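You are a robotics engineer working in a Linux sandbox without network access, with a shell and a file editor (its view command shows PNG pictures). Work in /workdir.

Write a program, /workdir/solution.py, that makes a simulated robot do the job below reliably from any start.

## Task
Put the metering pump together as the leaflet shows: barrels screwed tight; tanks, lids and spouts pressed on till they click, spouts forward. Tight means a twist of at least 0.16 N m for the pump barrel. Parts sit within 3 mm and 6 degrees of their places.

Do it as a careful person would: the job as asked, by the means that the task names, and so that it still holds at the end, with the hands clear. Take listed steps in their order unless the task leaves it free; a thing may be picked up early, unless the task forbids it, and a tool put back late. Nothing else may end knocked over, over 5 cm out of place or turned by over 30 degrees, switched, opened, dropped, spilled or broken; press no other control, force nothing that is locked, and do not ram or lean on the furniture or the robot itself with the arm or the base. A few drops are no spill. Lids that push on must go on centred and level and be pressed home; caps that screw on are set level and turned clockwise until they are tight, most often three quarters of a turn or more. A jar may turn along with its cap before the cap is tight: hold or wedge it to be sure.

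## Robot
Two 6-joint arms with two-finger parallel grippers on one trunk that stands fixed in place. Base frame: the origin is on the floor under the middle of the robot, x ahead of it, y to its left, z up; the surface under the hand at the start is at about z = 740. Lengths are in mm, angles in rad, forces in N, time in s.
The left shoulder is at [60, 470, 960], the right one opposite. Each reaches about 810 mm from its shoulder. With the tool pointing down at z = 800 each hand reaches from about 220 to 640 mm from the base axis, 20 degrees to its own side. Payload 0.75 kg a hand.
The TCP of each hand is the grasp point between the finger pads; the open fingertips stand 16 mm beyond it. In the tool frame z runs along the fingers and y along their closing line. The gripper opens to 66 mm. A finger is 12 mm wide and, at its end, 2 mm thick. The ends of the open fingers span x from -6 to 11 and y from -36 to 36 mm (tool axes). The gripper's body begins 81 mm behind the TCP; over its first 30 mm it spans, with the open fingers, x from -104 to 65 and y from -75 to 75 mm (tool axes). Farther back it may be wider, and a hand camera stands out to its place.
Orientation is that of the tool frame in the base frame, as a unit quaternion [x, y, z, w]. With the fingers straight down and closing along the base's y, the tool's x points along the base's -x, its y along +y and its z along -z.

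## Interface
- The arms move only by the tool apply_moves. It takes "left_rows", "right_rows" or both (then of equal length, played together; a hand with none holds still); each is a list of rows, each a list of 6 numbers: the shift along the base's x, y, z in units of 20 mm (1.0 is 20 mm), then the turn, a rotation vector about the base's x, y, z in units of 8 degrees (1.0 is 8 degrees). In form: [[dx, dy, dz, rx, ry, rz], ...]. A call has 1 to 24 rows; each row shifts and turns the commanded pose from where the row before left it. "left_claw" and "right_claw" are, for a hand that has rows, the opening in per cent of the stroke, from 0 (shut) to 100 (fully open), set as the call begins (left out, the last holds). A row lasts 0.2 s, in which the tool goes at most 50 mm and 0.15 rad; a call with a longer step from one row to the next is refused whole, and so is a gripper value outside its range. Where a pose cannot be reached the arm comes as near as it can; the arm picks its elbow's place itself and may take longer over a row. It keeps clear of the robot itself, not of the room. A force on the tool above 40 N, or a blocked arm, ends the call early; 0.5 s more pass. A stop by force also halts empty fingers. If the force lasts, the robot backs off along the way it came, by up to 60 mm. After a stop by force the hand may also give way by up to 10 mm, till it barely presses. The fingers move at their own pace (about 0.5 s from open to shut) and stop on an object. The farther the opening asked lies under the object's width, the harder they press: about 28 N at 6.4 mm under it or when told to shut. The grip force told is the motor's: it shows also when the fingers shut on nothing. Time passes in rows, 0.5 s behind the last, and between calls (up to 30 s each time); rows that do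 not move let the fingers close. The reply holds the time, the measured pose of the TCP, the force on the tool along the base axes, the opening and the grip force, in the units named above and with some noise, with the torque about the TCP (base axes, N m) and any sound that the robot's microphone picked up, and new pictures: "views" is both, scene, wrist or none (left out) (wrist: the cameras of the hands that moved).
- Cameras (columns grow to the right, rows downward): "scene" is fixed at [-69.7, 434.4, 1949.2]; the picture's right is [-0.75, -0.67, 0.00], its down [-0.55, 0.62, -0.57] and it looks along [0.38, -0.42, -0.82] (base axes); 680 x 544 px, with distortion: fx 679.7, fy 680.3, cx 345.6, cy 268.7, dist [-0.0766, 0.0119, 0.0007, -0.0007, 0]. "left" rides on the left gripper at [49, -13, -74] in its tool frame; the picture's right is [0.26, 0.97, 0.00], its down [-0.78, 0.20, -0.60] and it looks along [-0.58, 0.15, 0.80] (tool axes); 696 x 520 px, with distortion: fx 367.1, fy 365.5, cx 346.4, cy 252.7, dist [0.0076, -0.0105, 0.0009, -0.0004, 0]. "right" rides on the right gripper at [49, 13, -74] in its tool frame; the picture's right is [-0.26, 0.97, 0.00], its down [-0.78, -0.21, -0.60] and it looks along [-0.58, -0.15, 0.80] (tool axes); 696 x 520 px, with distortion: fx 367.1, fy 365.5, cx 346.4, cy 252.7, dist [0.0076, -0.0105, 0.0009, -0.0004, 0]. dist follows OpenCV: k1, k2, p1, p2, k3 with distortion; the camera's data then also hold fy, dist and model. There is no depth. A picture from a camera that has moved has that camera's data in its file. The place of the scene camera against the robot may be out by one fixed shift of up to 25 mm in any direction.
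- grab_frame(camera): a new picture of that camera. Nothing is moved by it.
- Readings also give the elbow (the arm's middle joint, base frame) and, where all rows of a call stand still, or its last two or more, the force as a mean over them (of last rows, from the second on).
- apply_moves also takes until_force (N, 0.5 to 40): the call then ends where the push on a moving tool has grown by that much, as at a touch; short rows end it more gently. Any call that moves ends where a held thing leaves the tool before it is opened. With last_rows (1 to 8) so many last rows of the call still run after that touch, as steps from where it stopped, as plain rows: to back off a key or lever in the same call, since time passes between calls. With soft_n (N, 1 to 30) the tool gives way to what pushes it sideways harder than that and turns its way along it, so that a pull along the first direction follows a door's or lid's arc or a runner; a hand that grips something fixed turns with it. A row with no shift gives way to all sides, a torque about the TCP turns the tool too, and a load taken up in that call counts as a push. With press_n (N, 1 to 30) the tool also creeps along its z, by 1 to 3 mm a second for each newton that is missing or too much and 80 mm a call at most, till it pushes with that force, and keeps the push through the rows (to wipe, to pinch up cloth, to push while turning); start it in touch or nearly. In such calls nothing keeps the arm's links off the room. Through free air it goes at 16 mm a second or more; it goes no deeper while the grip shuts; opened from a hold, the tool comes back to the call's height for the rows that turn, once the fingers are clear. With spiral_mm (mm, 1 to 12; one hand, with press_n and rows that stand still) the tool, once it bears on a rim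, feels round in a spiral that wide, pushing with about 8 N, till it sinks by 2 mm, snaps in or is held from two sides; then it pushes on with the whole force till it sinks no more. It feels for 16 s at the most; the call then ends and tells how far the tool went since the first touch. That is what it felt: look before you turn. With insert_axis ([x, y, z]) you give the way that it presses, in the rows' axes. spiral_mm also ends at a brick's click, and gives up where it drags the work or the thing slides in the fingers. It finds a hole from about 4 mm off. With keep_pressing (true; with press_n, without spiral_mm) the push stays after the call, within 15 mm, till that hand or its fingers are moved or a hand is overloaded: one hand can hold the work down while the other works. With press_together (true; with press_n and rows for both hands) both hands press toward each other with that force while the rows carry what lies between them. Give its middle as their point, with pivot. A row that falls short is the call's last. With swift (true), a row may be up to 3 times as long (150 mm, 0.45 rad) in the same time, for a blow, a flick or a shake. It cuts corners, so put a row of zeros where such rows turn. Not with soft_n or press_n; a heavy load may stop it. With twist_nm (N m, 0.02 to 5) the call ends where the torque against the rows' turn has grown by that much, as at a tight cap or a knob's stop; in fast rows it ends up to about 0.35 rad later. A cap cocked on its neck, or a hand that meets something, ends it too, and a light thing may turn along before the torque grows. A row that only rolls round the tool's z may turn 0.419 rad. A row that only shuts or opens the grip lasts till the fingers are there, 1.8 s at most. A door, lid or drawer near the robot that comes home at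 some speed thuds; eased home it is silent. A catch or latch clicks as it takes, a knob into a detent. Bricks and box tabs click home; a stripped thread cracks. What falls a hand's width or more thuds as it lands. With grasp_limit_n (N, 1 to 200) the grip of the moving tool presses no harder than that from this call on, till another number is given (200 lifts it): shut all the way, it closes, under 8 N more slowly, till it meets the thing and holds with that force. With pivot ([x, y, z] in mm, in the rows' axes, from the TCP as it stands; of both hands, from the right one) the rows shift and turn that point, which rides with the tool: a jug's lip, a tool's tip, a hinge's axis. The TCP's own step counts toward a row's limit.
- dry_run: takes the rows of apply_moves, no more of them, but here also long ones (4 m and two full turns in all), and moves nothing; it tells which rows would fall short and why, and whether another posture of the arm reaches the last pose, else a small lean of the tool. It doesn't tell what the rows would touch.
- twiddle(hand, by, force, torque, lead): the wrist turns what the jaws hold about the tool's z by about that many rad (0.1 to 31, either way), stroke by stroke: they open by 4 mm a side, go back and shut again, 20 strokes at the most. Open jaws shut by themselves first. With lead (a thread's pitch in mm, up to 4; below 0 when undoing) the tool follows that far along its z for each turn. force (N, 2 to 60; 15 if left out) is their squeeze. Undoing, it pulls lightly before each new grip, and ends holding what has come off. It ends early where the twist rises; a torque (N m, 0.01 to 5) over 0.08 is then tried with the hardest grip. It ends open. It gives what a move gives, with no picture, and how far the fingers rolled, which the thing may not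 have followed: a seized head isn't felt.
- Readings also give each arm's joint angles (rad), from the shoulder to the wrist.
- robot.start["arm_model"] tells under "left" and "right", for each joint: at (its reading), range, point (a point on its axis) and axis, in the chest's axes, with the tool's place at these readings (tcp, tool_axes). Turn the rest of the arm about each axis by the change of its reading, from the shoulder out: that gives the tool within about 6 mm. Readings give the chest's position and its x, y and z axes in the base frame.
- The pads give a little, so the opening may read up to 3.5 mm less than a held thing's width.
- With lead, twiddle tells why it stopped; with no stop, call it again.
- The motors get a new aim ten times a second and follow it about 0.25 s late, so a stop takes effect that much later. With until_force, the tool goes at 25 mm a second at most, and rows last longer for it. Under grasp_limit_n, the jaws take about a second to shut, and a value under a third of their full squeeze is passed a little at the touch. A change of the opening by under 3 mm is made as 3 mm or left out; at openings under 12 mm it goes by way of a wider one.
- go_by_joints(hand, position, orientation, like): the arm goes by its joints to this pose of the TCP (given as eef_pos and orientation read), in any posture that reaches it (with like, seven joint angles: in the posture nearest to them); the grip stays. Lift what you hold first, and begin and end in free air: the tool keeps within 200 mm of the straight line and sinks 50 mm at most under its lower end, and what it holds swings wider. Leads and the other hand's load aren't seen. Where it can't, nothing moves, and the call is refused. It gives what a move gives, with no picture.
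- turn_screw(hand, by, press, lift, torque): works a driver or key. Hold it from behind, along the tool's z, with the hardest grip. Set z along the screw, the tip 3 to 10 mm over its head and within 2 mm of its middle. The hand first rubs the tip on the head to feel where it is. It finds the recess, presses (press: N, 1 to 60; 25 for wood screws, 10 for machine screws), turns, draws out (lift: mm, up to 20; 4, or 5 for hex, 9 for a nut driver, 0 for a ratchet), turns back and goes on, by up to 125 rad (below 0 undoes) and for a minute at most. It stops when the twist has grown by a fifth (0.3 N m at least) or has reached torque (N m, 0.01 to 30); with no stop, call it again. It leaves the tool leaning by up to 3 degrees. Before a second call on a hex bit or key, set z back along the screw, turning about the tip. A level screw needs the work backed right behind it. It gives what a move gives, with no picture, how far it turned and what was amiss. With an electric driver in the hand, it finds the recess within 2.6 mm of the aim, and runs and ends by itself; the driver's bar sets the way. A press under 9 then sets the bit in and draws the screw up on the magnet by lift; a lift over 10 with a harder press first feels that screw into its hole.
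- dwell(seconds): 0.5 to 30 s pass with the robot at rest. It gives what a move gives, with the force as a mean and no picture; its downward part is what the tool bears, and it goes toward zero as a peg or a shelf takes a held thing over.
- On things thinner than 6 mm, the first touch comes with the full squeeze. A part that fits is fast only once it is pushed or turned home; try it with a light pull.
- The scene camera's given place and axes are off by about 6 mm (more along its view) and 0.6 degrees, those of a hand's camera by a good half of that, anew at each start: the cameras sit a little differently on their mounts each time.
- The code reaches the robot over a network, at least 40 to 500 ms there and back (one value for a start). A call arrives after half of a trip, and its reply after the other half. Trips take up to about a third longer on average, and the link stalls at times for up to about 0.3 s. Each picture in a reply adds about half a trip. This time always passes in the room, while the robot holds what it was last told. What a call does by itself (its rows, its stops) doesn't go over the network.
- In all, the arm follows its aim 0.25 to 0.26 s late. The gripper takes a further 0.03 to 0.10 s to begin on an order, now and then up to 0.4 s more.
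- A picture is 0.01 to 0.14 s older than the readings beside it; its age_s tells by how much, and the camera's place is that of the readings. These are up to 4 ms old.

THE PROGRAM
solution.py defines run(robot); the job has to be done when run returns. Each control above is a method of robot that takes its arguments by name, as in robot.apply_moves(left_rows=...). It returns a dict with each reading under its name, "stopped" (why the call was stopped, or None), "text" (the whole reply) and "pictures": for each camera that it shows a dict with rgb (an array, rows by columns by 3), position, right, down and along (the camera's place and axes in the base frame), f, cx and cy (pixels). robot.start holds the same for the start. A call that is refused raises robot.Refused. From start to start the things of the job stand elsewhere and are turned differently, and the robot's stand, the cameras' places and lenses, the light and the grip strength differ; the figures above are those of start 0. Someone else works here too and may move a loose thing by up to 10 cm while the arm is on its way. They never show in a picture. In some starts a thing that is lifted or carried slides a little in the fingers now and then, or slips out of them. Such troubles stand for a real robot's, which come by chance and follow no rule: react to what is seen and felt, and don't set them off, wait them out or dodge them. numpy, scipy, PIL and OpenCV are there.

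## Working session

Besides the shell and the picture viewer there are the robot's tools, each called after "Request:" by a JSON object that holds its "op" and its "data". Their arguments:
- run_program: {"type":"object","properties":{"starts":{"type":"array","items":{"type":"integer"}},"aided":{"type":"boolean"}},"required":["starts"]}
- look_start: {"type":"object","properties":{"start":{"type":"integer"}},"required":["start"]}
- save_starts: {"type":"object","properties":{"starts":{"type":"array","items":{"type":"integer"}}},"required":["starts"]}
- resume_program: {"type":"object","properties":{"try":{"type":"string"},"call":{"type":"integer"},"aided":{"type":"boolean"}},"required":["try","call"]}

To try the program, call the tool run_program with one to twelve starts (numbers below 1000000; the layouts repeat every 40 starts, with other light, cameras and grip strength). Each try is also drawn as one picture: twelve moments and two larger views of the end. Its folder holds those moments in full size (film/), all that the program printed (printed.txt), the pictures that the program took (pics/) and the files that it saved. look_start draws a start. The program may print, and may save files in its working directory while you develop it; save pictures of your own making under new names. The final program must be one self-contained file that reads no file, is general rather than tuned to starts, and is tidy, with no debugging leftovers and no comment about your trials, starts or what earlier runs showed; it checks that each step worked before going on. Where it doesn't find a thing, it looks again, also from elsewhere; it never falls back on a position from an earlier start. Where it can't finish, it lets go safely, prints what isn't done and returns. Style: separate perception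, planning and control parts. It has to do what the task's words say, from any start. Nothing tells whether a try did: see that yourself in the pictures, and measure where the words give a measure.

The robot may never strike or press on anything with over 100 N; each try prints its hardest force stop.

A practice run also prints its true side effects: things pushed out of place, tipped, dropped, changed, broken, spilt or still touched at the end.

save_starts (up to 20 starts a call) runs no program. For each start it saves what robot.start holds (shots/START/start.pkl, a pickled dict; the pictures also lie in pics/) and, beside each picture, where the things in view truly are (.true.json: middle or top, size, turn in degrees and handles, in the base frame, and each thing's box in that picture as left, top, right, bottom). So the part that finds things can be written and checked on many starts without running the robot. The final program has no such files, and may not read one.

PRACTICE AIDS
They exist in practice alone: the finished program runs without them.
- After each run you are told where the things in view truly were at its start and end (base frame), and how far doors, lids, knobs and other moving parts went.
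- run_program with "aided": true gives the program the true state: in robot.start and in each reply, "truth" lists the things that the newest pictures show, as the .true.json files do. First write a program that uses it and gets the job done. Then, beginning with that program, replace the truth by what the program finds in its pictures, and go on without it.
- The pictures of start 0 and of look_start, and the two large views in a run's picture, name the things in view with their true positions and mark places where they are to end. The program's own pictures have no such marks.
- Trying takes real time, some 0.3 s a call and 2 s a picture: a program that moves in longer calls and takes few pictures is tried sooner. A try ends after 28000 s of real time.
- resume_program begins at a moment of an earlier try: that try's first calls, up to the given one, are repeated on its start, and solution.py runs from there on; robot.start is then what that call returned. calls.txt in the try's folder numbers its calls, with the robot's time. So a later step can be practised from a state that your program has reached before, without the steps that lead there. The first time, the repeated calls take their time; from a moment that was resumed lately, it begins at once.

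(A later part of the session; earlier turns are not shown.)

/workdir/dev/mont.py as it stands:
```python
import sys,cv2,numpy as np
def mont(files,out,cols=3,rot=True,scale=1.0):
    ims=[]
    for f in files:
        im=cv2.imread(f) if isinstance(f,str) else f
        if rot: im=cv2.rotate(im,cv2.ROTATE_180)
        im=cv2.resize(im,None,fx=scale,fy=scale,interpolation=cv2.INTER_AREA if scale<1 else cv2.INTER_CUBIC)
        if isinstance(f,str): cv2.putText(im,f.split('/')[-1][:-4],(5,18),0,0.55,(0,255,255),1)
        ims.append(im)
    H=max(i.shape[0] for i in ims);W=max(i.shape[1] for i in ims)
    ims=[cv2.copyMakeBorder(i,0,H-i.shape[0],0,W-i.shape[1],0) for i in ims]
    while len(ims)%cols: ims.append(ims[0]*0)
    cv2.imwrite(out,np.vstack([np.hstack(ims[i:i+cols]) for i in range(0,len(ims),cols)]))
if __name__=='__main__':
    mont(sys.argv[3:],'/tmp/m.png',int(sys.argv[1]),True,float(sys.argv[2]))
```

```bash
cd /workdir/runs; grep -h END 023*/log.txt; for s in 15 20; do echo "#### $s"; awk '/===== spout/{f=1} f' 023_start$s/log.txt | grep -v -E "refit (resin|hard|blue|red|yoke)" | cut -c1-200 | head -105; done
```

```text
[804] END t=1434 real=1418 cpu=109 rss=328
[844] END t=1651 real=1585 cpu=122 rss=334
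[816] END t=1396 real=1387 cpu=100 rss=328
[247] END t=709 real=665 cpu=134 rss=328
[896] END t=1881 real=1782 cpu=181 rss=327
[772] END t=1461 real=1469 cpu=173 rss=330
[936] END t=1538 real=1542 cpu=123 rss=328
[838] END t=1808 real=1681 cpu=103 rss=328
#### 15
[708] ===== spout -1 2.1 [('left', 25, 6, [119, 223, 0]), ('left', 25, 6, [-67, -20, 29])]
      t=1214 real=1235 cpu=92
[711]    refit spout 0.59 0.72 74 True [-0.35  0.05 -0.04 -0.04  0.04  0.26]
[714]    refit spout 0.54 0.65 101 True [-0.02  0.16 -0.11 -0.53  0.1   0.26]
[717]    reached [-0.44 -1.03  1.59 -0.01 -0.05  0.07]
[719]    shut 4.5 6 32.9 [ 0.51 -1.68  1.44 -0.1  -0.27  0.16]
[720]    standing 0.62 67 [-0.4  -0.11 -0.26  0.39  0.31  0.35]
[722]       TRUTH spout [129, 242, 59] foot 24.0 tilt 0 yaw 155
[722]    held 0.67 66 [ 0.15  0.12  0.16  0.   -0.19 -0.  ] | moved 0.67 68 [ 0.09  0.02  0.03 -0.04 -0.1   0.02]
[722]   -->  -1 [-67.67 -20.8   29.8 ] 1.6
[722]    aside [ 0.  0. 35.]
[725]       TRUTH spout [-89, -19, 99] foot 64.0 tilt 1 yaw -90
[725]    held 0.82 55 [ 0.63  0.35 -2.58  0.34 -0.71  0.27] | moved 0.82 56 [ 0.7   0.35 -2.68  0.34 -0.72  0.26]
[725]    base 0.79 200 [ 0.6   0.18 -0.57 -0.07 -0.02 -0.04]
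[728]       TRUTH spout [-90, -21, 80] foot 45.0 tilt 1 yaw -90
[728]    held 0.79 47 [ 0.48  0.33 -2.48  0.33 -0.55  0.34] | moved 0.8 51 [ 0.71  0.34 -2.81  0.33 -0.61  0.24]
[728]    base 0.7 176 [-0.1   0.45  0.02  0.01 -0.01  0.07]
[730]     settle [-0.69 -1.87  1.64] [-0.44 -0.33 -0.03]
[731]     settle [-0.19  1.   -2.29] [-0.18 -0.2  -0.09]
[732]     settle [-0.71 -1.59  0.87] [-0.52 -0.31 -0.19]
[733]     settle [ 1.24 -0.69  1.61] [-0.37 -0.33 -0.1 ]
[734]     settle [-0.84  0.98 -2.28] [-0.14  0.05 -0.23]
[735]     settle [-0.31  1.4  -2.19] [-0.07 -0.11 -0.04]
[736]     settle [ 0.   0.5 -0.7] [-0.26 -0.2  -0.06]
[737]     settle [-0.38  1.25 -1.48] [-0.21 -0.13 -0.16]
[738]     lower 9.0 [-0.39  1.52 10.2 ] [-4.9 10.9  1. ] 
[739]     lower 7.0 [0.09 0.69 8.91] [ 0.8 -3.7  3.7] 
[740]     lower 5.0 [0.08 0.56 7.2 ] [-0.2 -0.7  3.3] 
[741]     lower 3.0 [0.25 0.46 5.71] [ 1.2 -1.8  3.4] 
[742]     lower 1.0 [0.2  0.84 2.28] [-4.3 12.4  1.3] 
[743]     lower -1.0 [0.23 0.41 1.34] [-2.3  5.9  4.2] 
[744]     lower -3.0 [ 0.9  -0.29  1.42] [ 1.  -7.2  6.5] 
[745]     press 4 [ 1.92 -0.62  1.21] [  4.02 -13.21  12.71] 
[746]     press 8 [ 1.95 -0.15  1.31] [-4.76 10.64  9.  ] 
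[747]     press 12 [ 1.59 -0.14  0.12] [ 1.98 -9.47 16.71] snap
[751]       TRUTH spout [-89, -20, 65] foot 30.0 tilt 0 yaw -91
[751]    refit spout 0.67 0.73 44 True [-0.09 -0.55  0.33 -0.1   0.32 -0.65]
[751] ===== spout 1 1.2 [('left', 15, 6, [-71, 386, 1]), ('left', 15, 6, [-67, 20, 29])]
      t=1280 real=1291 cpu=95
[755]    refit spout 0.62 0.78 75 True [ 0.5   0.4  -0.1  -0.3   0.09  0.21]
[758]    refit spout 0.57 0.73 95 True [ 0.39  0.72 -0.23 -0.75  0.02 -0.19]
[761]    reached [-0.06  0.2   1.27  0.09  0.18 -0.13]
[763]    shut 4.5 6 32.5 [-0.25 -0.84  1.1  -0.31  0.16 -0.18]
[764]       TRUTH spout [-67, 407, 35] foot 0.0 tilt 0 yaw 167
[764]    standing 0.48 35 [-0.64 -0.12 -0.21 -0.29  1.02 -0.91]
[766]       TRUTH spout [-66, 404, 61] foot 26.0 tilt 0 yaw 167
[766]    held 0.46 35 [-0.08 -0.19 -0.06 -0.14  0.07 -0.2 ] | moved 0.48 38 [-0.09 -0.28 -0.28  0.07  0.02 -0.29]
[766]   -->  1 [-67.23  20.83  29.41] 0.7
[766]    aside [-13.2   49.76  35.  ]
[769]       TRUTH spout [-100, 73, 87] foot 50.0 tilt 5 yaw -96
[769]    held 0.22 10 [-1.03  0.35  0.02  0.19  1.24 -0.24] | moved 0.57 33 [ 5.39 -0.94 -9.92 -1.58 -7.42 -0.31]
[769] TROUBLE the spout has slid in the fingers
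      t=1317 real=1322 cpu=97
[770]    held 0.55 32 [-0.43  0.12  0.48  0.21  0.47 -0.07] | moved 0.55 33 [ 0.03  0.04 -0.26  0.18  0.42 -0.15]
[770]   -->  1 [-67.23  20.83  29.41] 1.3
[770]    aside [-13.4  49.7  35. ]
[772]       TRUTH spout [-99, 73, 99] foot 63.0 tilt 2 yaw -96
[772]    held 0.52 27 [-0.06  0.01  0.3   0.05  0.07 -0.04] | moved 0.49 27 [ 0.69 -0.08 -1.13  0.16  0.14 -0.01]
[772]    base 0.65 136 [-0.12 -0.33 -0.29 -0.01  0.11 -0.16]
[775]       TRUTH spout [-88, 24, 81] foot 45.0 tilt 3 yaw -96
[775]    held 0.59 39 [-0.23  0.06  0.41  0.15  0.27 -0.17] | moved 0.59 39 [-0.28  0.08  0.37  0.22  0.58 -0.18]
[775]    base 0.68 165 [ 0.78  0.01 -0.35 -0.   -0.03  0.  ]
[777]     settle [-1.21  0.41 -1.16] [ 0.05 -0.11 -0.18]
[778]     settle [ 0.74  0.52 -0.26] [ 0.    0.   -0.17]
[779]     settle [ 0.46  0.92 -0.77] [ 0.08  0.05 -0.09]
[780]     settle [ 0.38 -2.56 -0.25] [ 0.03 -0.03 -0.1 ]
[781]     settle [-0.25 -0.13 -4.87] [ 0.42  0.24 -0.24]
[782]     settle [ 0.73 -0.6   0.32] [ 0.03 -0.03 -0.23]
[783]     settle [0.65 0.05 1.84] [-0.01 -0.   -0.16]
[784]     settle [1.95 0.07 1.71] [-0.02 -0.04 -0.24]
[785]     lower 12.2 [ 2.07  1.34 12.36] [-8.7 13.8  1.4] 
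[786]     lower 10.2 [ 2.33  0.82 12.35] [-2.3  3.1  5.6] 
[787]     lower 8.2 [ 3.01  0.02 12.15] [ 4.5 -5.4  9.4] 
[788]       TRUTH spout [-84, 23, 77] foot 40.0 tilt 3 yaw -98; spout [-89, -20, 65] foot 30.0 tilt 0 yaw -91
[788]    held 0.54 35 [-0.66  0.55  0.07  0.41  0.61 -0.45] | moved 0.55 34 [ 0.06  0.43 -0.81  0.17 -0.18 -0.39]
[788]    base 0.76 155 [-0.54 -0.08 -0.12 -0.02 -0.05  0.12]
[788]    standing 0.51 32 [ 0.97 -0.14 -1.87 -0.27  0.11 -0.02]
[788]    missed [ 4.46  0.51 10.1 ]
[791]     settle [-1.88 -0.16 -1.93] [-0.18  0.06 -0.04]
[792]     settle [1.73 0.68 0.37] [ 0.04  0.05 -0.1 ]
[793]     settle [ 0.5  -0.24  1.49] [-0.1   0.1   0.03]
[794]     settle [ 0.08 -0.28 -0.58] [-0.15 -0.08 -0.03]
[795]     lower 9.9 [0.2  0.39 8.82] [ 0.6 -1.2  2. ] 
[796]     lower 7.9 [0.36 1.07 6.46] [-7.7 14.8 -1.3] 
[797]     lower 5.9 [0.3  1.01 6.19] [-4.   6.2  2. ] 
[798]     lower 3.9 [0.28 0.84 4.76] [-1.7  1.8  2.6] 
[799]     lower 1.9 [0.52 0.39 2.64] [ 0.7 -2.6  3.2] 
[800]     lower -0.1 [0.43 0.38 0.65] [ 1.4 -3.8  5.8] 
[801]     lower -2.1 [0.61 0.21 0.55] [ 2.6 -5.6  8.4] 
[802]     press 4 [ 0.95 -0.51  0.22] [ 2.31 -5.89 12.48] 
[803]     press 8 [ 0.48  0.53 -1.15] [-0.73 -0.54 13.12] snap
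[807]       TRUTH spout [-88, 24, 65] foot 30.0 tilt 0 yaw -100
[807]    refit spout 0.42 0.53 62 True [-0.2  -0.32  0.46 -0.32  0.36 -0.22]
[815]    refit spout 0.43 0.47 53 False [-0.15 -0.68  0.66  0.3   0.05  0.53]
[815]    refit spout 0.64 0.72 65 True [-0.2  -0.78  0.53 -0.13 -0.03 -0.7 ]
[816] END t=1396 real=1387 cpu=100 rss=328
#### 20
[677] ===== spout -1 3.9 [('left', 42, 6, [-70, 356, 0]), ('left', 42, 6, [-67, -20, 30])]
      t=1253 real=1233 cpu=84
[680]    refit spout 0.7 0.85 25 False [ 0.18  0.04  0.08 -0.15  0.09  0.06]
[680]    refit spout 0.49 0.62 73 True [ 0.84 -0.44  0.15  0.06  0.1  -0.71]
[683]    refit spout 0.72 0.81 102 True [ 1.29 -0.44 -0.15 -0.25 -0.17 -0.3 ]
[685]    reached [-0.34 -0.3  -0.93  0.18 -0.07 -0.03]
[687]    shut 4.6 6 32.8 [ 0.87 -0.74 -1.08  0.06 -0.24  0.03]
[688]    standing 0.65 61 [-0.04 -0.14  0.36  0.07 -0.18  0.73]
[690]       TRUTH spout [-80, 374, 60] foot 25.0 tilt 0 yaw -155
[690]    held 0.75 69 [-0.08  0.07  0.09 -0.04  0.01  0.02] | moved 0.77 70 [-0.09  0.09  0.12 -0.04  0.01  0.03]
[690]   -->  -1 [-67.78 -20.28  30.31] 1.8
[690]    aside [-25.     0.15  35.  ]
[694]       TRUTH spout [-112, -19, 96] foot 58.0 tilt 7 yaw -91
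[694]    held 0.46 41 [ 3.12 -0.1  -1.27 -0.4  -3.96 -0.71] | moved 0.68 56 [ 5.   -0.15 -2.56 -0.38 -5.96 -0.8 ]
[694] TROUBLE the spout has slid in the fingers
      t=1295 real=1263 cpu=86
[695]    held 0.7 57 [ 0.05 -0.01  0.04  0.01 -0.47  0.06] | moved 0.74 61 [-0.17 -0.02  0.27  0.03 -0.77  0.14]
[695]   -->  -1 [-67.78 -20.28  30.31] 2.7
[695]    aside [ 0.  0. 35.]
[697]       TRUTH spout [-89, -21, 100] foot 65.0 tilt 1 yaw -90
[697]    held 0.69 57 [-0.03 -0.04  0.08 -0.03 -0.28  0.06] | moved 0.69 55 [-0.05 -0.04  0.1  -0.03 -0.24  0.08]
[697]    base 0.82 161 [ 0.27 -0.32 -0.36 -0.01 -0.03  0.04]
[700]       TRUTH spout [-88, -20, 84] foot 49.0 tilt 1 yaw -89
[700]    held 0.62 50 [ 0.04 -0.02  0.05 -0.02 -0.29  0.07] | moved 0.69 55 [-0.12 -0.03  0.3   0.03 -0.79  0.18]
[700]    base 0.81 169 [ 0.09  0.4  -0.    0.03 -0.01 -0.01]
[702]     settle [-2.08 -1.78 -1.38] [ 0.11 -0.05 -0.5 ]
[703]     settle [-0.31  0.05  1.39] [-0.11  0.04 -0.41]
[704]     settle [-0.83  0.63 -1.44] [ 0.    0.13 -0.24]
[705]     settle [-0.05  1.23 -2.93] [ 0.34  0.33 -0.09]
[706]     settle [ 0.5  -0.6   2.05] [-0.08  0.11 -0.48]
[707]     settle [ 0.07 -0.12 -0.6 ] [ 0.04  0.18 -0.32]
[708]     lower 9.9 [ 0.38  0.02 11.49] [-1.8  0.5  3.4] 
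[709]     lower 7.9 [ 0.74 -0.46 11.55] [ 0.9 -3.3  3.5] 
[710]     lower 5.9 [0.55 0.02 7.09] [ 1.3 -2.5  2.5] 
[711]     lower 3.9 [0.4  0.26 5.85] [-1.   2.1  1.8] 
[712]     lower 1.9 [ 0.51 -0.05  4.26] [ 0.5 -1.2  3.2] 
[713]     lower -0.1 [ 0.78 -0.39  3.25] [ 0.9 -2.9  3.1] 
[714]     lower -2.1 [ 1.36 -0.61  3.16] [ 2.7 -6.4  6.3] 
[715]     press 4 [ 2.64 -0.34  3.08] [ 2.88 -8.71 10.26] 
[716]     press 8 [2.5  0.22 3.  ] [-1.76  3.13 10.75] 
[717]     press 12 [ 2.74 -0.24  2.89] [-3.82  7.16 12.95] 
[718]     press 16 [ 2.41 -0.08  1.8 ] [-4.65  8.31 16.54] snap
[722]       TRUTH spout [-89, -21, 65] foot 30.0 tilt 0 yaw -90
[722]    refit spout 0.84 0.86 44 True [-0.12  0.02  0.27  0.16 -0.07  0.04]
[722] ===== spout 1 1.6 [('left', 15, 6, [63, 380, 0]), ('left', 15, 6, [-67, 20, 29])]
      t=1337 real=1308 cpu=88
[726]    refit spout 0.43 0.51 73 True [ 0.54  0.4   0.02 -0.12 -0.25  0.42]
[729]    refit spout 0.6 0.68 92 True [ 0.13  0.72 -0.07 -0.02  0.08 -0.32]
[731]    reached [-0.07  0.43 -0.17 -0.03  0.22  0.1 ]
[733]    shut 4.6 6 33.5 [-0.18  0.09 -0.37 -0.16  0.21 -0.14]
[734]       TRUTH spout [80, 394, 35] foot 0.0 tilt 1 yaw 128
[734]    standing 0.2 13 [ 0.2   0.61 -0.21  0.34  0.66 -0.7 ]
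[736]       TRUTH spout [80, 394, 61] foot 25.0 tilt 1 yaw 128
[736]    held 0.3 19 [-0.27 -0.16 -0.38 -0.32  0.44 -0.3 ] | moved 0.37 27 [-10.01  -6.07 -19.72  -5.26   8.42   0.22]
[736]   -->  None [ 63.53 381.34   0.57] 4.4
[736]    aside [11.37 43.54 40.  ]
[739]       TRUTH spout [51, 428, 96] foot 57.0 tilt 7 yaw -96
[739]    held 0.17 13 [ 1.03 -0.41  0.17 -0.3  -0.9  -0.09] | moved 0.24 16 [ 8.64 -2.22  0.31 -1.96 -7.74 -0.1 ]
[739]    refit peg 0.0 0.0 21 True [0. 0. 0. 0. 0. 0.]
[742]       TRUTH spout [39, 384, 78] foot 38.0 tilt 8 yaw -96
[742]    held 0.18 13 [ 1.15 -0.45 -0.13 -0.33 -1.01 -0.1 ] | moved 0.21 16 [ 3.14 -0.95 -4.78 -0.67 -2.31 -0.13]
[742]    refit peg 0.0 0.0 0 False [0. 0. 0. 0. 0. 0.]
[744]     settle [1.59 0.6  0.88] [ 0.13 -0.13  0.14]
[745]     settle [0.11 0.22 0.73] [ 0.27 -0.21  0.2 ]
[746]     lower 13.2 [ 0.49 -0.14 13.19] [ 3.7 -0.5  3.1] 
[747]     lower 11.2 [ 0.13 -0.03 12.  ] [ 3.5 -0.1  3.3] 
[748]     lower 9.2 [ 0.55 -0.09  9.61] [ 3.3 -0.7  3.3] 
[749]     lower 7.2 [ 0.52 -0.47  7.44] [2.8 0.1 2.9] 
[750]     lower 5.2 [ 0.13 -0.39  5.28] [ 3.1 -0.1  3.6] 
[751]     lower 3.2 [-0.93 -0.13  2.59] [0.5 0.4 2.6] 
[752]     lower 1.2 [-0.25 -0.64  0.77] [ 2.2 -0.8  3.6] 
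[753]     lower -0.8 [-0.6  -0.37 -1.09] [ 4.  -0.5  2.8] 
[754]     lower -2.8 [-0.68 -0.49 -2.71] [ 2.9 -0.9  2.7] 
[755]     lower -4.8 [-0.42 -0.6  -4.6 ] [ 2.9 -1.3  3.6] 
[756]     lower -6.8 [-0.53 -0.51 -6.2 ] [ 3.7 -2.   3.6] 
[757]     lower -8.8 [-0.79 -0.85 -8.6 ] [ 3.7 -0.5  3.1] 
[758]     lower -10.8 [ -0.91  -0.76 -10.05] [ 3.3 -0.5  4. ] 
[761] TROUBLE the spout did not come to stand as planned
      t=1402 real=1357 cpu=91
[764]       TRUTH spout [12, 404, 7] foot -7.0 tilt 90 yaw -130
[771]   found spout 0.5
[771] TROUBLE the spout cannot be brought to its place
      t=1426 real=1380 cpu=98
[771] TROUBLE the spout cannot be brought to its place
      t=1426 real=1383 cpu=102
[771] TROUBLE the spout cannot be brought to its place
      t=1426 real=1386 cpu=105
[771] TROUBLE the spout cannot be brought to its place
      t=1426 real=1390 cpu=108
[771] TROUBLE the spout cannot be brought to its place
      t=1426 real=1393 cpu=111
[771] TROUBLE the spout cannot be brought to its place
      t=1426 real=1396 cpu=115
[771] TROUBLE the spout cannot be brought to its place
      t=1426 real=1399 cpu=118
[771] TROUBLE the spout cannot be brought to its place
      t=1426 real=1403 cpu=121
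[771] TROUBLE the spout cannot be brought to its place
      t=1426 real=1406 cpu=124
[771] TROUBLE the spout cannot be brought to its place
      t=1426 real=1409 cpu=127
[771] TROUBLE the spout cannot be brought to its place
      t=1426 real=1413 cpu=131
[771] TROUBLE the spout cannot be brought to its place
      t=1426 real=1416 cpu=134
```

```bash
cd /workdir/runs; for s in 0 9 4 13 2; do echo "#### $s"; awk '/===== spout/{f=1} f' 023_start$s/log.txt | grep -E "=====|TRUTH|standing|held|shut|TROUBLE|-->|snap|missed" | sed -e 's/| moved.*//' | cut -c1-150 | head -42; done
```

```text
#### 0
[720] ===== spout -1 3.1 [('left', 42, 20, [-22, 269, 0]), ('left', 42, 20, [-67, -20, 29])]
[730]    shut 18.7 20 28.2 [-0.28 -0.7   0.05 -0.21 -0.05 -0.05]
[731]    standing 0.52 55 [ 0.12 -0.02  0.17  0.11  0.16  0.2 ]
[733]       TRUTH spout [-10, 286, 60] foot 25.0 tilt 0 yaw 144
[733]    held 0.54 56 [ 0.04  0.08 -0.04  0.27 -0.22  0.01] 
[733]   -->  -1 [-67.72 -20.22  29.99] 1.7
[736]       TRUTH spout [-88, -19, 100] foot 65.0 tilt 0 yaw -90
[736]    held 0.48 54 [ 0.17  0.02 -0.31  0.02 -0.02  0.12] 
[739]       TRUTH spout [-89, -19, 80] foot 45.0 tilt 1 yaw -90
[739]    held 0.56 63 [-0.04  0.02 -0.2   0.07  0.15  0.04] 
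[753]     press 16 [0.52 0.15 0.68] [-1.91  0.29 18.32] snap
[757]       TRUTH spout [-89, -21, 65] foot 30.0 tilt 0 yaw -90
[757] ===== spout 1 5.6 [('left', 42, 20, [133, 261, 0]), ('left', 42, 20, [-67, 20, 29])]
[769]    shut 18.9 20 28.4 [ 1.96 -0.97  0.18 -0.33 -0.56  0.04]
[770]       TRUTH spout [146, 242, 35] foot 0.0 tilt 0 yaw 33
[770]    standing 0.28 23 [ 0.07  0.88 -0.05  0.29  0.7   0.08]
[772]       TRUTH spout [145, 244, 56] foot 21.0 tilt 0 yaw 32
[772]    held 0.41 34 [ 0.   -0.15 -1.41  0.11 -0.27 -0.01] 
[772]   -->  1 [-67.84  20.58  29.69] 4.3
[775]       TRUTH spout [-90, 19, 102] foot 67.0 tilt 1 yaw -86
[775]    held 0.37 29 [-0.21 -0.28 -0.35 -0.51  0.19  0.  ] 
[778]       TRUTH spout [-89, 17, 86] foot 51.0 tilt 0 yaw -85
[778]    held 0.49 40 [ 0.03  0.12  0.08 -0.06 -0.15  0.  ] 
[791]     press 16 [ 0.61 -0.47 -0.12] [-3.47  3.77 17.26] snap
[795]       TRUTH spout [-89, 19, 65] foot 30.0 tilt 0 yaw -85
#### 9
[744] ===== spout -1 3.6 [('left', 35, 20, [-20, 274, 0]), ('left', 35, 20, [-67, -21, 30])]
[755]    shut 18.6 20 32.7 [ 1.51 -0.28  0.59 -0.03  0.05  0.2 ]
[756]       TRUTH spout [-22, 295, 35] foot 0.0 tilt 1 yaw -172
[756]    standing 0.55 59 [ 0.31 -0.16 -0.28  0.09 -0.46  0.56]
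[758]       TRUTH spout [-24, 296, 57] foot 22.0 tilt 0 yaw -172
[758]    held 0.59 63 [-0.05  0.03  0.01  0.11  0.04  0.02] 
[758]   -->  -1 [-67.19 -21.02  30.07] 1.2
[761]       TRUTH spout [-87, -22, 105] foot 70.0 tilt 0 yaw -90
[761]    held 0.56 65 [-0.06 -0.   -0.21  0.1   0.68  0.05] 
[764]       TRUTH spout [-90, -21, 85] foot 50.0 tilt 1 yaw -90
[764]    held 0.6 69 [-0.08 -0.03 -0.18  0.07  0.53 -0.03] 
[785]     press 16 [ 0.24 -0.25 -0.4 ] [-6.36 10.   18.21] snap
[789]       TRUTH spout [-88, -21, 65] foot 30.0 tilt 0 yaw -90
[789] ===== spout 1 4.0 [('left', 25, 6, [-49, 369, 0]), ('left', 25, 6, [-67, 20, 29])]
[792]       TRUTH spout [-71, 370, 35] foot 0.0 tilt 0 yaw -90
[799]    shut 4.6 6 32.9 [ 2.7  -0.07  0.62  0.09 -0.39  0.24]
[800]    standing 0.68 65 [ 0.36 -0.03  0.39 -0.32 -0.06  0.14]
[802]       TRUTH spout [-71, 370, 58] foot 23.0 tilt 0 yaw -90
[802]    held 0.73 73 [ 0.61  0.   -0.1   0.01 -0.76 -0.17] 
[802]   -->  1 [-67.23  20.73  29.29] 2.6
[805]       TRUTH spout [-87, 20, 103] foot 68.0 tilt 0 yaw -90
[805]    held 0.79 64 [ 0.46  0.15  0.13  0.21 -0.52 -0.09] 
[808]       TRUTH spout [-89, 20, 85] foot 50.0 tilt 0 yaw -90
[808]    held 0.81 66 [ 0.45  0.18  0.1   0.25 -0.35 -0.06] 
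[825]     press 8 [ 1.71 -0.65 -0.41] [  5.96 -10.53  14.72] snap
[829]       TRUTH spout [-88, 20, 65] foot 30.0 tilt 0 yaw -90
#### 4
[834] ===== spout -1 1.6 [('left', 15, 6, [-19, 386, 0]), ('left', 15, 6, [-67, -20, 29])]
[845]    shut 4.6 6 32.2 [ 0.39 -0.31 -0.12 -0.01 -0.08  0.07]
[846]    standing 0.38 25 [-0.4  -0.2  -0.31 -0.95  0.05 -0.51]
[848]       TRUTH spout [-38, 395, 61] foot 25.0 tilt 1 yaw -113
[848]    held 0.42 30 [-0.13  0.02 -0.04  0.02  0.27 -0.42] 
[848]   -->  -1 [-67.29 -20.46  29.84] 0.8
[851]       TRUTH spout [-99, -63, 100] foot 64.0 tilt 1 yaw -95
[851]    held 0.45 21 [ 0.    0.12 -0.37  0.21  0.06  0.11] 
[854]       TRUTH spout [-87, -19, 86] foot 49.0 tilt 4 yaw -95
[854]    held 0.48 26 [-1.52  0.12  1.09  0.29  2.07 -0.06] 
[865]       TRUTH spout [-87, -19, 75] foot 38.0 tilt 3 yaw -98
[865]    held 0.38 21 [-1.69  0.73  1.81  0.51  1.97 -0.57] 
[865]    standing 0.38 23 [ 0.54 -0.04 -1.45  0.39 -0.17 -0.54]
[865]    missed [ 1.09 -0.48 10.  ]
[884]     press 12 [ 0.87 -0.39  1.42] [-0.13  0.47 15.52] snap
[888]       TRUTH spout [-88, -18, 65] foot 30.0 tilt 0 yaw -97
[888] ===== spout 1 1.7 [('left', 15, 6, [-15, 242, 0]), ('left', 15, 6, [-67, 20, 29])]
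[900]    shut 4.6 6 32.5 [ 0.56  0.15 -1.18 -0.04  0.04  0.13]
[901]    standing 0.64 55 [-0.24  0.02 -0.12  0.18  0.32 -0.03]
[903]       TRUTH spout [5, 244, 59] foot 24.0 tilt 0 yaw 98
[903]    held 0.66 60 [ 0.14 -0.05  0.07 -0.14 -0.05 -0.16] 
[903]   -->  1 [-67.53  20.4   29.58] 0.8
[906]       TRUTH spout [-117, 65, 99] foot 63.0 tilt 0 yaw -90
[906]    held 0.61 50 [-0.26  0.09  0.35  0.22  0.14  0.05] 
[909]       TRUTH spout [-89, 20, 84] foot 49.0 tilt 0 yaw -90
[909]    held 0.85 59 [-0.25  0.1   0.19  0.17  0.15  0.14] 
[922]     press 16 [ 0.57 -0.51  0.26] [ 0.16  0.09 19.62] snap
[926]       TRUTH spout [-89, 21, 65] foot 30.0 tilt 0 yaw -90
#### 13
[738] ===== spout -1 1.5 [('left', 15, 6, [-76, 315, 0]), ('left', 15, 6, [-67, -21, 29])]
[750]    shut 4.7 6 33.3 [-0.22  0.03 -0.23  0.11  0.06  0.03]
[751]       TRUTH spout [-58, 326, 35] foot 0.0 tilt 0 yaw 120
[751]    standing 0.35 40 [ 0.68  0.01 -0.11  0.16 -0.58 -0.68]
[753]       TRUTH spout [-57, 325, 58] foot 23.0 tilt 1 yaw 121
[753]    held 0.47 50 [-0.13 -0.39 -0.29 -0.53  0.04 -0.09] 
[753]   -->  -1 [-67.44 -21.21  29.77] 0.8
[756]       TRUTH spout [-88, -23, 101] foot 66.0 tilt 0 yaw -84
[756]    held 0.57 53 [ 0.29  0.3  -0.42  0.38 -0.23 -0.23] 
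[759]       TRUTH spout [-90, -24, 81] foot 46.0 tilt 0 yaw -84
[759]    held 0.59 53 [ 0.28  0.28 -0.38  0.62 -0.51 -0.11] 
[767]       TRUTH spout [-88, -23, 74] foot 39.0 tilt 0 yaw -84
[767]    held 0.5 43 [ 0.12  0.34 -0.5   0.62 -0.18 -0.01] 
[767]    standing 0.5 43 [ 0.05  0.07 -0.15  0.17  0.01 -0.26]
[767]    missed [ 0.21  0.07 10.1 ]
[787]     press 16 [-0.2   0.08  0.09] [-4.9   6.85 16.9 ] snap
[791]       TRUTH spout [-89, -23, 65] foot 30.0 tilt 0 yaw -84; spout [-66, 209, 35] foot 0.0 tilt 0 yaw 22
[791] ===== spout 1 1.5 [('left', 15, 6, [-73, 229, 0]), ('left', 15, 6, [-67, 19, 28])]
[802]    shut 4.7 6 33.4 [-0.39  0.8  -0.3  -0.01  0.08  0.09]
[803]       TRUTH spout [-68, 209, 35] foot 0.0 tilt 1 yaw 18
[803]    standing 0.33 21 [ 0.18 -0.09 -0.21  0.37 -0.47 -0.29]
[805]       TRUTH spout [-67, 208, 59] foot 24.0 tilt 1 yaw 18
[805]    held 0.48 31 [-0.13  0.28 -0.45  0.45  0.07 -0.19] 
[805]   -->  1 [-67.92  19.92  28.97] 0.7
[808]       TRUTH spout [-103, 73, 98] foot 62.0 tilt 2 yaw -94
[808]    held 0.55 22 [ 0.5   0.01  0.18 -0.22 -0.61 -0.14] 
[811]       TRUTH spout [-88, 21, 83] foot 46.0 tilt 2 yaw -95
[811]    held 0.43 20 [-0.18  0.23  0.03  0.3   0.28  0.15] 
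[830]     press 16 [-0.54 -0.25  1.32] [-5.66  7.08 15.97] snap
[834]       TRUTH spout [-89, 22, 65] foot 30.0 tilt 0 yaw -96
[837]       TRUTH spout [-89, -23, 65] foot 30.0 tilt 0 yaw -84
#### 2
[725] ===== spout -1 1.6 [('left', 15, 6, [-62, 316, 0]), ('left', 15, 6, [-68, -20, 29])]
[737]    shut 4.6 6 27.4 [ 0.51  1.84 -0.89 -0.06  0.24 -0.11]
[738]    standing 0.31 17 [ 0.18  0.08 -0.1   0.56 -0.64  0.27]
[740]       TRUTH spout [-51, 298, 61] foot 26.0 tilt 1 yaw 34
[740]    held 0.41 25 [ 0.12  0.37  0.16  0.57 -0.13 -0.22] 
[740]   -->  -1 [-68.   -20.06  29.88] 1.0
[743]       TRUTH spout [-100, -62, 98] foot 62.0 tilt 1 yaw -94
[743]    held 0.51 28 [-0.79 -0.04  0.75  0.21  0.85  0.28] 
[746]       TRUTH spout [-89, -17, 82] foot 47.0 tilt 0 yaw -94
[746]    held 0.56 26 [-0.18  0.02 -0.21  0.04  0.24  0.13] 
[761]     press 12 [ 0.65 -0.4   0.07] [-2.22  2.6  16.04] snap
[765]       TRUTH spout [-89, -18, 65] foot 30.0 tilt 0 yaw -97
[765] ===== spout 1 1.9 [('left', 15, 6, [-49, 370, 0]), ('left', 15, 6, [-67, 20, 29])]
[776]    shut 4.6 6 27.0 [ 0.13  0.93  0.06  0.09 -0.17 -0.06]
[777]       TRUTH spout [-71, 372, 35] foot 0.0 tilt 2 yaw -93
[777]    standing 0.43 28 [-0.24 -0.62  0.17 -1.36 -0.26 -0.71]
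[779]       TRUTH spout [-71, 373, 60] foot 25.0 tilt 1 yaw -94
[779]    held 0.47 33 [ 0.06  0.13  0.19  0.1  -0.1  -0.56] 
[779]   -->  1 [-67.78  20.75  29.7 ] 0.7
[782]       TRUTH spout [-101, 73, 100] foot 65.0 tilt 1 yaw -94
[782]    held 0.29 9 [-0.    0.14 -0.15  0.3   0.02  0.15] 
[782] TROUBLE the spout has slid in the fingers
[783]    held 0.45 22 [ 0.18 -0.06  0.05 -0.03 -0.2  -0.12] 
[783]   -->  1 [-67.78  20.75  29.7 ] 0.9
[785]       TRUTH spout [-102, 71, 111] foot 72.0 tilt 8 yaw -94
[785]    held 0.39 23 [ 0.63 -0.17 -0.87 -0.13 -0.67 -0.13] 
[788]       TRUTH spout [-91, 22, 97] foot 57.0 tilt 9 yaw -94
[788]    held 0.36 22 [ 0.7  -0.14 -1.31 -0.12 -0.76 -0.19] 
[814] TROUBLE the spout did not go home
[816]       TRUTH spout [-91, 23, 104] foot 68.0 tilt 1 yaw -95; spout [-89, -18, 65] foot 30.0 tilt 0 yaw -97
[816]    held 0.22 14 [-0.83 -0.01  0.62 -0.06  0.82 -0.34] 
[816]   -->  1 [-67.66  20.73  29.47] 0.7
[818]       TRUTH spout [-106, 72, 115] foot 80.0 tilt 1 yaw -95
[818]    held 0.3 14 [ 0.7  -0.3   0.37 -0.28 -0.73 -0.27] 
[818] TROUBLE the spout has slid in the fingers
[819]    held 0.44 20 [-0.14  0.05  0.26  0.23  0.12 -0.18] 
[819]   -->  1 [-67.66  20.73  29.47] 2.2
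[821]       TRUTH spout [-90, 23, 144] foot 106.0 tilt 7 yaw -95
[821]    held 0.34 18 [-0.11  0.03  0.04  0.1   0.1  -0.09] 
[824]       TRUTH spout [-90, 23, 104] foot 65.0 tilt 7 yaw -95
[824]    held 0.33 18 [-0.03  0.03  0.01  0.11  0.01 -0.02] 
[852] TROUBLE the spout did not go home
```

```bash
cd /workdir/dev; cat pic.py; python pic.py 023_start15 720 728 764 775
```

```text
"pic.py run n n n ... : montage of the pictures of calls"
from rec import *
from mont import mont
C=load(f'/workdir/runs/{sys.argv[1]}/calls.pkl'); ims=[]
for n in map(int,sys.argv[2:]):
    while not C[n][2]['pictures']: n-=1
    for c,p in decode(C[n][2])['pictures'].items():
        im=np.ascontiguousarray((255*(p['rgb'][:,:,::-1]/255)**0.8).astype(np.uint8)); im=cv2.rotate(im,cv2.ROTATE_180) if c!='scene' else im; cv2.putText(im,str(n),(5,25),0,0.9,(0,255,255),2); ims.append(im)
mont(ims,'/tmp/m.png',min(len(ims),2 if len(ims)<5 else 3),False,1.0 if len(ims)<5 else 0.75)
```

View /tmp/m.png

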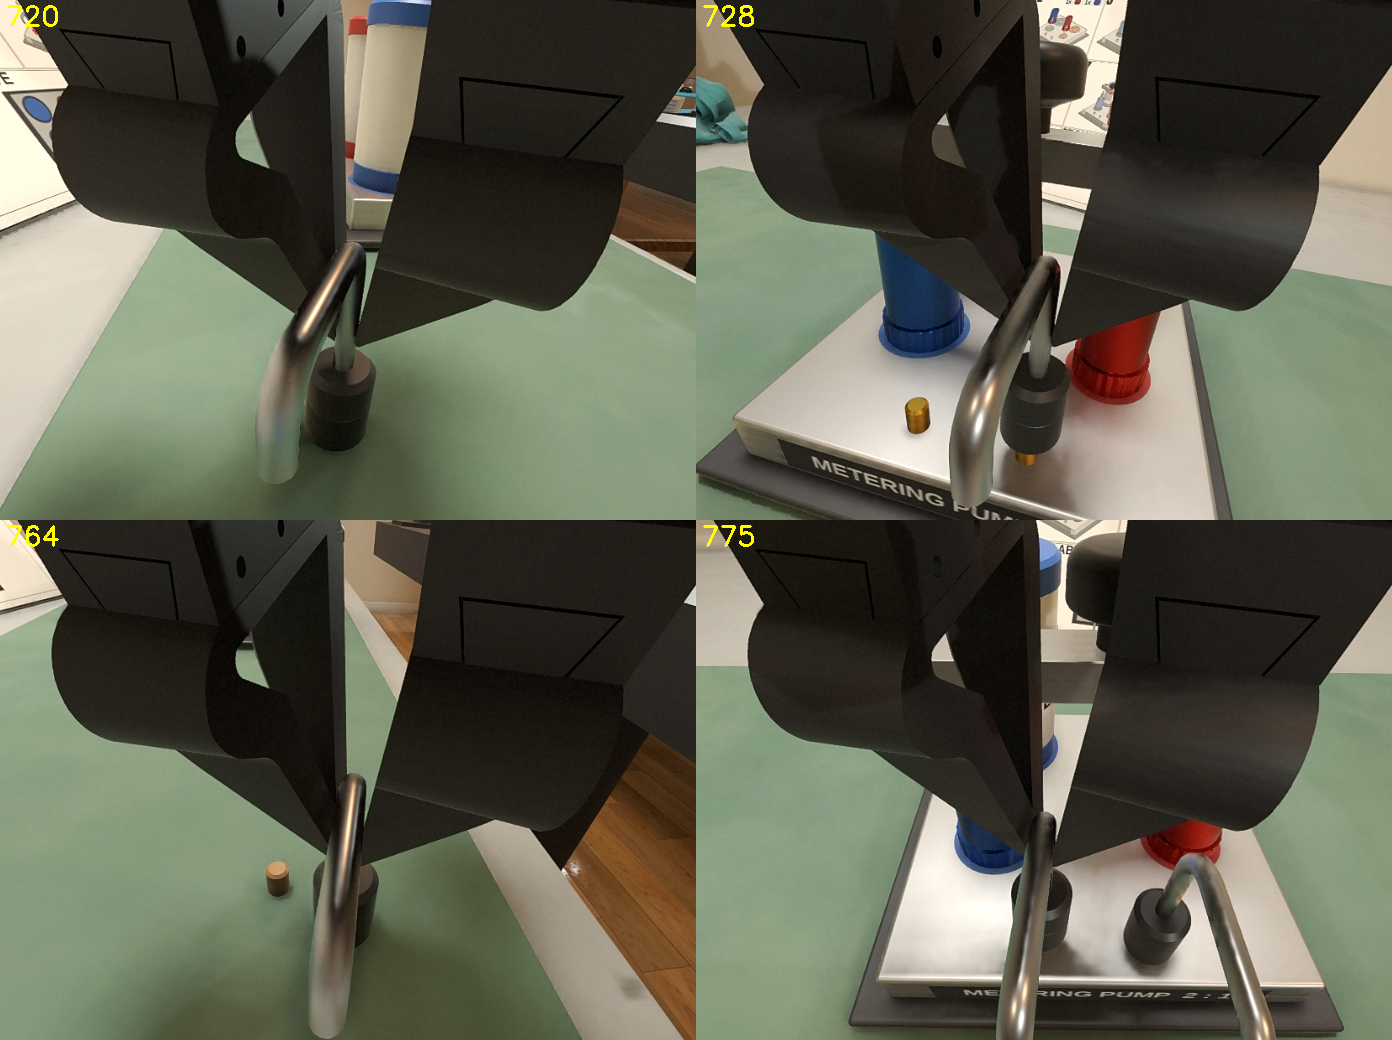

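```bash
cd /workdir/runs; echo "### 17"; awk '/=====/{f=1} f' 023_start17/log.txt | grep -v "real=" | cut -c1-190 | head -40; echo "### 0";  awk '/===== strainer/{f=1} /===== resin|===== hard/{f=0} f' 023_start0/log.txt | grep -v -E "real=|settle|lower|refit (resin|hard|blue|red|yoke|spout)" | cut -c1-190 | head -70; echo "### 13"; grep -B12 -A8 TROUBLE 023_start13/log.txt | cut -c1-190
```

```text
### 17
[55] ===== blue barrel 1 0.1 [('right', 0, 32.5, [-61, 181, 0]), ('right', 0, 32.5, [-18, 45, 30])]
[57]    refit blue barrel 0.86 0.89 92 True [0.29 0.56 0.59 0.5  0.04 0.02]
[57]    refit spout 0.63 0.79 67 True [ 1.66  1.79  0.23  0.01  0.17 -0.92]
[57]    refit spout 0.35 0.45 74 True [ 1.69  1.05  0.15 -0.15 -0.01  1.1 ]
[60]    refit blue barrel 0.61 0.64 135 True [ 0.3   0.19  0.73  0.7  -0.22  0.14]
[62]    reached [-0.13 -1.04 -0.74 -0.22  0.   -0.08]
[64]    shut 32.0 32.5 32.8 [-0.24 -0.87 -1.03 -0.15  0.   -0.08]
[65]    standing 0.55 63 [-0.24  0.01  0.    0.13  0.2   0.  ]
[67]       TRUTH pump barrel [-61, 182, 51] foot 22.0 tilt 0 yaw 34
[67]    held 0.53 61 [ 0.04  0.2  -0.08  0.17 -0.01  0.  ] | moved 0.54 61 [ 0.08  0.25 -0.15  0.17  0.   -0.  ]
[67]   -->  1 [-18.  45.  30.] 0.0
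[67]    aside [ 6.51 24.14 34.5 ]
[68] TROUBLE the right arm was stopped (stopped in row 5 (right hand): the held thing left the tool; the commanded pose is now the measured one)
[68] TROUBLE the blue barrel slipped out of the fingers
[72]       TRUTH pump barrel [-99, 215, 17] foot -1.0 tilt 91 yaw 57
[78]   found blue barrel 0.88
[78] ===== blue barrel 1 6.2 [('left', 45, 32.5, [-76, 198, 16]), ('left', 45, 32.5, [-18, 45, 30])]
[81]    refit blue barrel 0.92 0.95 76 True [ 0.05 -0.84  0.36 -0.13 -0.2  -0.42]
[81]    refit spout 0.83 1.0 5 False [-0.13 -0.82 -0.01  0.02 -0.    0.  ]
[81]    refit spout 0.0 0.0 0 False [0. 0. 0. 0. 0. 0.]
[84] TROUBLE the left arm was stopped (out of reach)
[84] ===== blue barrel 1 6.2 [('left', 45, 32.5, [-76, 198, 16]), ('left', 45, 32.5, [-18, 45, 30])]
[88]    refit blue barrel 0.89 0.92 79 True [ 0.09 -0.9   0.44 -0.08 -0.12 -0.42]
[88]    refit spout 0.54 0.75 14 False [-0.3  -0.92 -0.   -0.03  0.26 -0.12]
[88]    refit spout 0.0 0.0 0 False [0. 0. 0. 0. 0. 0.]
[91] TROUBLE the left arm was stopped (out of reach)
[91] ===== blue barrel 1 6.2 [('left', 45, 32.5, [-76, 198, 16]), ('left', 45, 32.5, [-18, 45, 30])]
[95]    refit blue barrel 0.86 0.9 79 True [-0.18 -0.66  0.54 -0.09 -0.14 -0.47]
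[95]    refit spout 0.46 0.8 12 False [-0.41 -0.81  0.   -0.02  0.2  -0.07]
[95]    refit spout 0.0 0.0 0 False [0. 0. 0. 0. 0. 0.]
[98] TROUBLE the left arm was stopped (out of reach)
[98] ===== blue barrel 1 6.2 [('left', 45, 32.5, [-76, 198, 16]), ('left', 45, 32.5, [-18, 45, 30])]
[102]    refit blue barrel 0.87 0.9 79 True [ 0.   -0.5   0.53 -0.13 -0.19 -0.35]
[102]    refit spout 0.82 1.0 3 False [-0.3  -0.42 -0.    0.01 -0.01  0.  ]
[102]    refit spout 0.0 0.0 0 False [0. 0. 0. 0. 0. 0.]
[105] TROUBLE the left arm was stopped (out of reach)
[105] ===== blue barrel 1 6.2 [('left', 45, 32.5, [-76, 198, 16]), ('left', 45, 32.5, [-18, 45, 30])]
[109]    refit blue barrel 0.89 0.93 78 True [-0.14 -0.62  0.44 -0.1  -0.16 -0.28]
[109]    refit spout 0.45 0.74 12 False [-0.49 -0.94  0.   -0.06  0.39 -0.04]
[109]    refit spout 0.0 0.0 0 False [0. 0. 0. 0. 0. 0.]
### 0
[297] ===== strainer 1 0.4 [('right', 10, 12, [-38, -264, 1]), ('right', 10, 12, [51, 44, 29])]
[300]    refit strainer 0.59 0.68 23 True [-2.75  0.73 -0.09 -0.01 -0.05 -0.01]
[303]    refit strainer 0.43 0.48 67 True [-1.88  0.81  0.12 -0.22 -0.06  0.23]
[305]    reached [ 0.26  0.68 -0.03 -0.06 -0.06 -0.07]
[307]    shut 10.7 12 28.7 [ 0.36  0.91 -0.5   0.14 -0.31 -0.11]
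[308]       TRUTH strainer [-37, -263, 17] foot 0.0 tilt 2 yaw -116
[308]    standing 0.18 8 [-0.12 -0.7   0.03  0.1   0.02 -0.01]
[310]       TRUTH strainer [-37, -264, 42] foot 25.0 tilt 2 yaw -116
[310]    held 0.74 38 [ 3.06  0.08 -0.56 -1.   -5.59 -0.28] | moved 0.75 38 [ 3.19  0.02 -0.81 -1.02 -5.57 -0.28]
[310]   -->  1 [51.76 44.97 29.71] 0.6
[310]    aside [ 0.   0.  35.7]
[313]       TRUTH strainer [53, 46, 82] foot 64.0 tilt 1 yaw -56
[313]    held 0.71 31 [ 1.38  2.57 -0.86  3.99 -3.29 -0.06] | moved 0.76 36 [ 1.62  2.67 -1.42  3.68 -3.21 -0.23]
[313]    base 0.91 186 [ 0.65  0.14 -0.05  0.07 -0.03  0.21]
[316]       TRUTH strainer [52, 45, 64] foot 46.0 tilt 1 yaw -56
[316]    held 0.44 18 [ 1.07  1.33 -0.68  2.46 -2.33  0.01] | moved 0.49 25 [ -0.49   0.68 -18.88  -0.15   1.24  -0.02]
[316] TROUBLE the strainer has slid in the fingers
[318]       TRUTH strainer [53, 45, 87] foot 70.0 tilt 1 yaw -56
[318]    held 0.32 17 [ 1.16  1.09 -0.69  1.43 -1.45  0.02] | moved 0.48 24 [ 5.04  3.95 -0.98  6.78 -7.48  0.04]
[318]   -->  None [-117.   64.    0.] 2.2
[320]       TRUTH strainer [183, -141, 17] foot 0.0 tilt 0 yaw 28; strainer [-119, 64, 69] foot 51.0 tilt 4 yaw -41
[320]    held 0.24 15 [ 0.05  0.3  -0.48  0.38 -0.14  0.  ] | moved 0.29 24 [ -3.86  -5.12 -11.68  -7.41   4.92  -0.05]
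[320] TROUBLE the strainer has slid in the fingers
[321]    held 0.29 25 [-0.36 -0.24  0.6  -0.25  0.29 -0.  ] | moved 0.29 25 [-0.45 -0.36  0.74 -0.41  0.39 -0.  ]
[321]   -->  1 [52.28 45.29 30.04] 0.0
[321]    aside [ 0.   0.  35.7]
[323]       TRUTH strainer [53, 44, 120] foot 103.0 tilt 6 yaw -57
[323]    held 0.36 26 [-0.79 -0.39  0.69 -0.42  0.71  0.  ] | moved 0.37 28 [ 0.16  0.29  0.12  0.52 -0.4   0.02]
[323]    base 0.95 171 [-0.27 -0.35  0.1  -0.01 -0.01 -0.05]
[326]       TRUTH strainer [51, 44, 96] foot 78.0 tilt 5 yaw -56
[326]    held 0.36 24 [ 0.52  0.54 -0.36  0.58 -0.55  0.02] | moved 0.44 21 [ -2.37   0.05 -20.84   0.14   1.77   0.07]
[326]    base 0.96 193 [ 0.02  0.1   0.05  0.01 -0.01  0.02]
[352]       TRUTH strainer [55, 53, 52] foot 33.0 tilt 40 yaw -46
[352]    refit strainer 0.19 0.25 55 True [-1.74 -0.96 -0.58 -0.03 -0.36  0.  ]
[355]    refit strainer 0.08 0.19 45 True [-1.38  0.4  -0.66 -0.19 -0.39  0.  ]
[355] TROUBLE the strainer did not stay in its place
[363]   found strainer 0.74
[363] ===== strainer 1 1.0 [('left', 35, 12, [51, 44, 38]), ('left', 35, 12, [52, 45, 30])]
[369]    refit strainer 0.78 0.87 38 True [ 0.04  0.21  0.02 -0.34 -0.07  1.2 ]
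[372]    refit strainer 0.8 0.86 67 True [ 0.23  0.2   0.37 -0.77  0.09  1.97]
[375]    reached [ 0.07  0.86  0.09 -0.08  0.06  0.31]
[377]    shut 10.7 12 28.8 [1.09 0.12 0.87 0.06 0.09 0.21]
[378]    standing 0.83 36 [ 0.11  0.02 -0.05 -0.46  0.32 -0.12]
[380]       TRUTH strainer [56, 52, 75] foot 56.0 tilt 41 yaw -48
[380]    held 0.86 49 [-0.48 -0.19  0.33 -0.73  1.04 -0.56] | moved 0.87 48 [-0.8  -0.29  0.44 -1.17  1.83 -1.04]
[380]   -->  1 [52.06 45.06 30.16] 0.8
[380]    aside [-6.46 24.15 35.7 ]
[382]       TRUTH strainer [45, 69, 82] foot 65.0 tilt 4 yaw -149
[382]    held 0.77 37 [-0.16  0.77  0.02  1.72  0.25  0.01] | moved 0.79 37 [-0.19  0.87 -0.03  2.17  0.33  0.06]
[382]    base 0.92 169 [-0.3   0.28  0.06  0.09 -0.1  -0.16]
[385]       TRUTH strainer [183, -141, 17] foot 0.0 tilt 0 yaw 28; strainer [51, 45, 65] foot 47.0 tilt 3 yaw -149
[385]    held 0.77 36 [-0.18  0.61 -0.01  1.47  0.3  -0.  ] | moved 0.79 37 [-0.13  0.44 -0.09  1.35  0.35 -0.01]
[385]    base 0.9 156 [-0.03  0.33 -0.36  0.01  0.01  0.04]
[406]       TRUTH strainer [52, 45, 47] foot 30.0 tilt 0 yaw -149
[406]    refit strainer 0.84 0.93 61 True [ 0.43 -0.63  0.49 -1.54 -0.44 -0.  ]
[406] ===== strainer -1 1.0 [('right', 20, 12, [182, -140, 0]), ('right', 20, 12, [51, -44, 29])]
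[411]    refit strainer 0.39 0.61 49 True [-0.12 -0.5   0.03 -0.05  0.09 -0.  ]
[414]    refit strainer 0.48 0.7 89 True [ 0.19 -0.51  0.02 -0.15 -0.29  0.01]
[416]    reached [ 0.88 -0.71  0.57 -0.1  -0.06 -0.1 ]
[418]    shut 10.7 12 28.4 [ 2.21 -0.13  0.79  0.03 -0.4   0.05]
[419]    standing 0.7 45 [ 0.78 -0.52  0.29 -0.27 -0.05 -0.  ]
[421]       TRUTH strainer [184, -141, 42] foot 25.0 tilt 0 yaw 28
[421]    held 0.84 50 [-0.04 -0.04  0.08 -0.22 -0.04 -0.01] | moved 0.85 49 [ 0.14 -0.21 -0.31 -0.18  0.21 -0.01]
[421]   -->  -1 [ 51.8  -44.5   29.72] 0.4
[421]    aside [ 0.   0.  35.7]
[423]       TRUTH strainer [51, -45, 83] foot 66.0 tilt 1 yaw 104
[423]    held 0.88 52 [-0.13  0.01  0.08  0.18 -0.13 -0.01] | moved 0.88 53 [-0.41 -0.17  0.63  0.51 -0.38  0.03]
[423]    base 0.9 235 [ 0.1  -0.52 -0.07  0.   -0.09  0.05]
[426]       TRUTH strainer [50, -44, 66] foot 49.0 tilt 1 yaw 104
[426]    held 0.83 36 [-0.06  0.14  0.06  0.39 -0.22 -0.01] | moved 0.83 36 [-0.27  0.01  0.47  0.65 -0.43 -0.02]
### 13
[55]   found spout 0.46
[55]   found strainer 0.44
[55]   found strainer 0.34
[55]   found peg 0.55
[55]   found peg 0.49
[55] ===== red barrel -1 13.7 [('right', 120, 28.5, [223, -195, 4]), ('right', 120, 28.5, [70, -343, 16]), ('right', 55, 28.5, [70, -343, 16]), ('right', 55, 28.5, [-18, -45, 30])]
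      t=145 real=330 cpu=76
[57]    refit red barrel 0.96 0.97 66 True [ 0.28  0.16 -0.79  0.01  0.96  0.17]
[57]    refit strainer 0.0 0.0 0 False [0. 0. 0. 0. 0. 0.]
[57]    refit hardener tank 0.74 0.79 114 True [-0.07 -0.01 -0.26 -0.21 -0.18  0.  ]
[57]    refit red lid 0.0 0.0 0 False [0. 0. 0. 0. 0. 0.]
[60]    refit red barrel 0.99 1.0 105 True [ 0.58 -0.39 -1.    0.01  1.11  0.1 ]
[61] TROUBLE a place is out of the right arm's reach
      t=188 real=350 cpu=77
[61] ===== red barrel -1 14.8 [('right', -120, 28.5, [223, -195, 3]), ('right', -120, 28.5, [70, -286, 16]), ('right', 50, 28.5, [70, -286, 16]), ('right', 50, 28.5, [-18, -45, 30])]
      t=188 real=351 cpu=78
[65]    refit red barrel 0.97 0.98 68 True [-0.38  0.44  0.25 -0.   -0.18 -0.37]
[65]    refit strainer 0.0 0.0 0 False [0. 0. 0. 0. 0. 0.]
[65]    refit hardener tank 0.0 0.0 0 False [0. 0. 0. 0. 0. 0.]
[65]    refit red lid 0.9 0.91 45 True [-0.13 -1.71 -0.34 -0.1  -0.25  0.  ]
[69]    refit red barrel 0.93 0.94 118 True [-0.01  0.2   0.41 -0.01 -0.47 -0.04]
```

```bash
cd /workdir/dev; cat replay.py; python pic.py 023_start0 303 308 310 313 316 318
```

```text
"replay.py RUN: runs solution.py (dev build) on recorded calls, in /tmp/replay"
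import sys,os; sys.path.insert(0,'/workdir/dev')
from rec import *
os.makedirs('/tmp/replay',exist_ok=True); os.chdir('/tmp/replay')
g={'__name__':'__main__'}; exec(compile(open('/workdir/solution.py').read(),'solution.py','exec'),g)
r=Replay(sys.argv[1])
try: g['run'](r)
except Replay.End: print('end of the record at',r.n)
```

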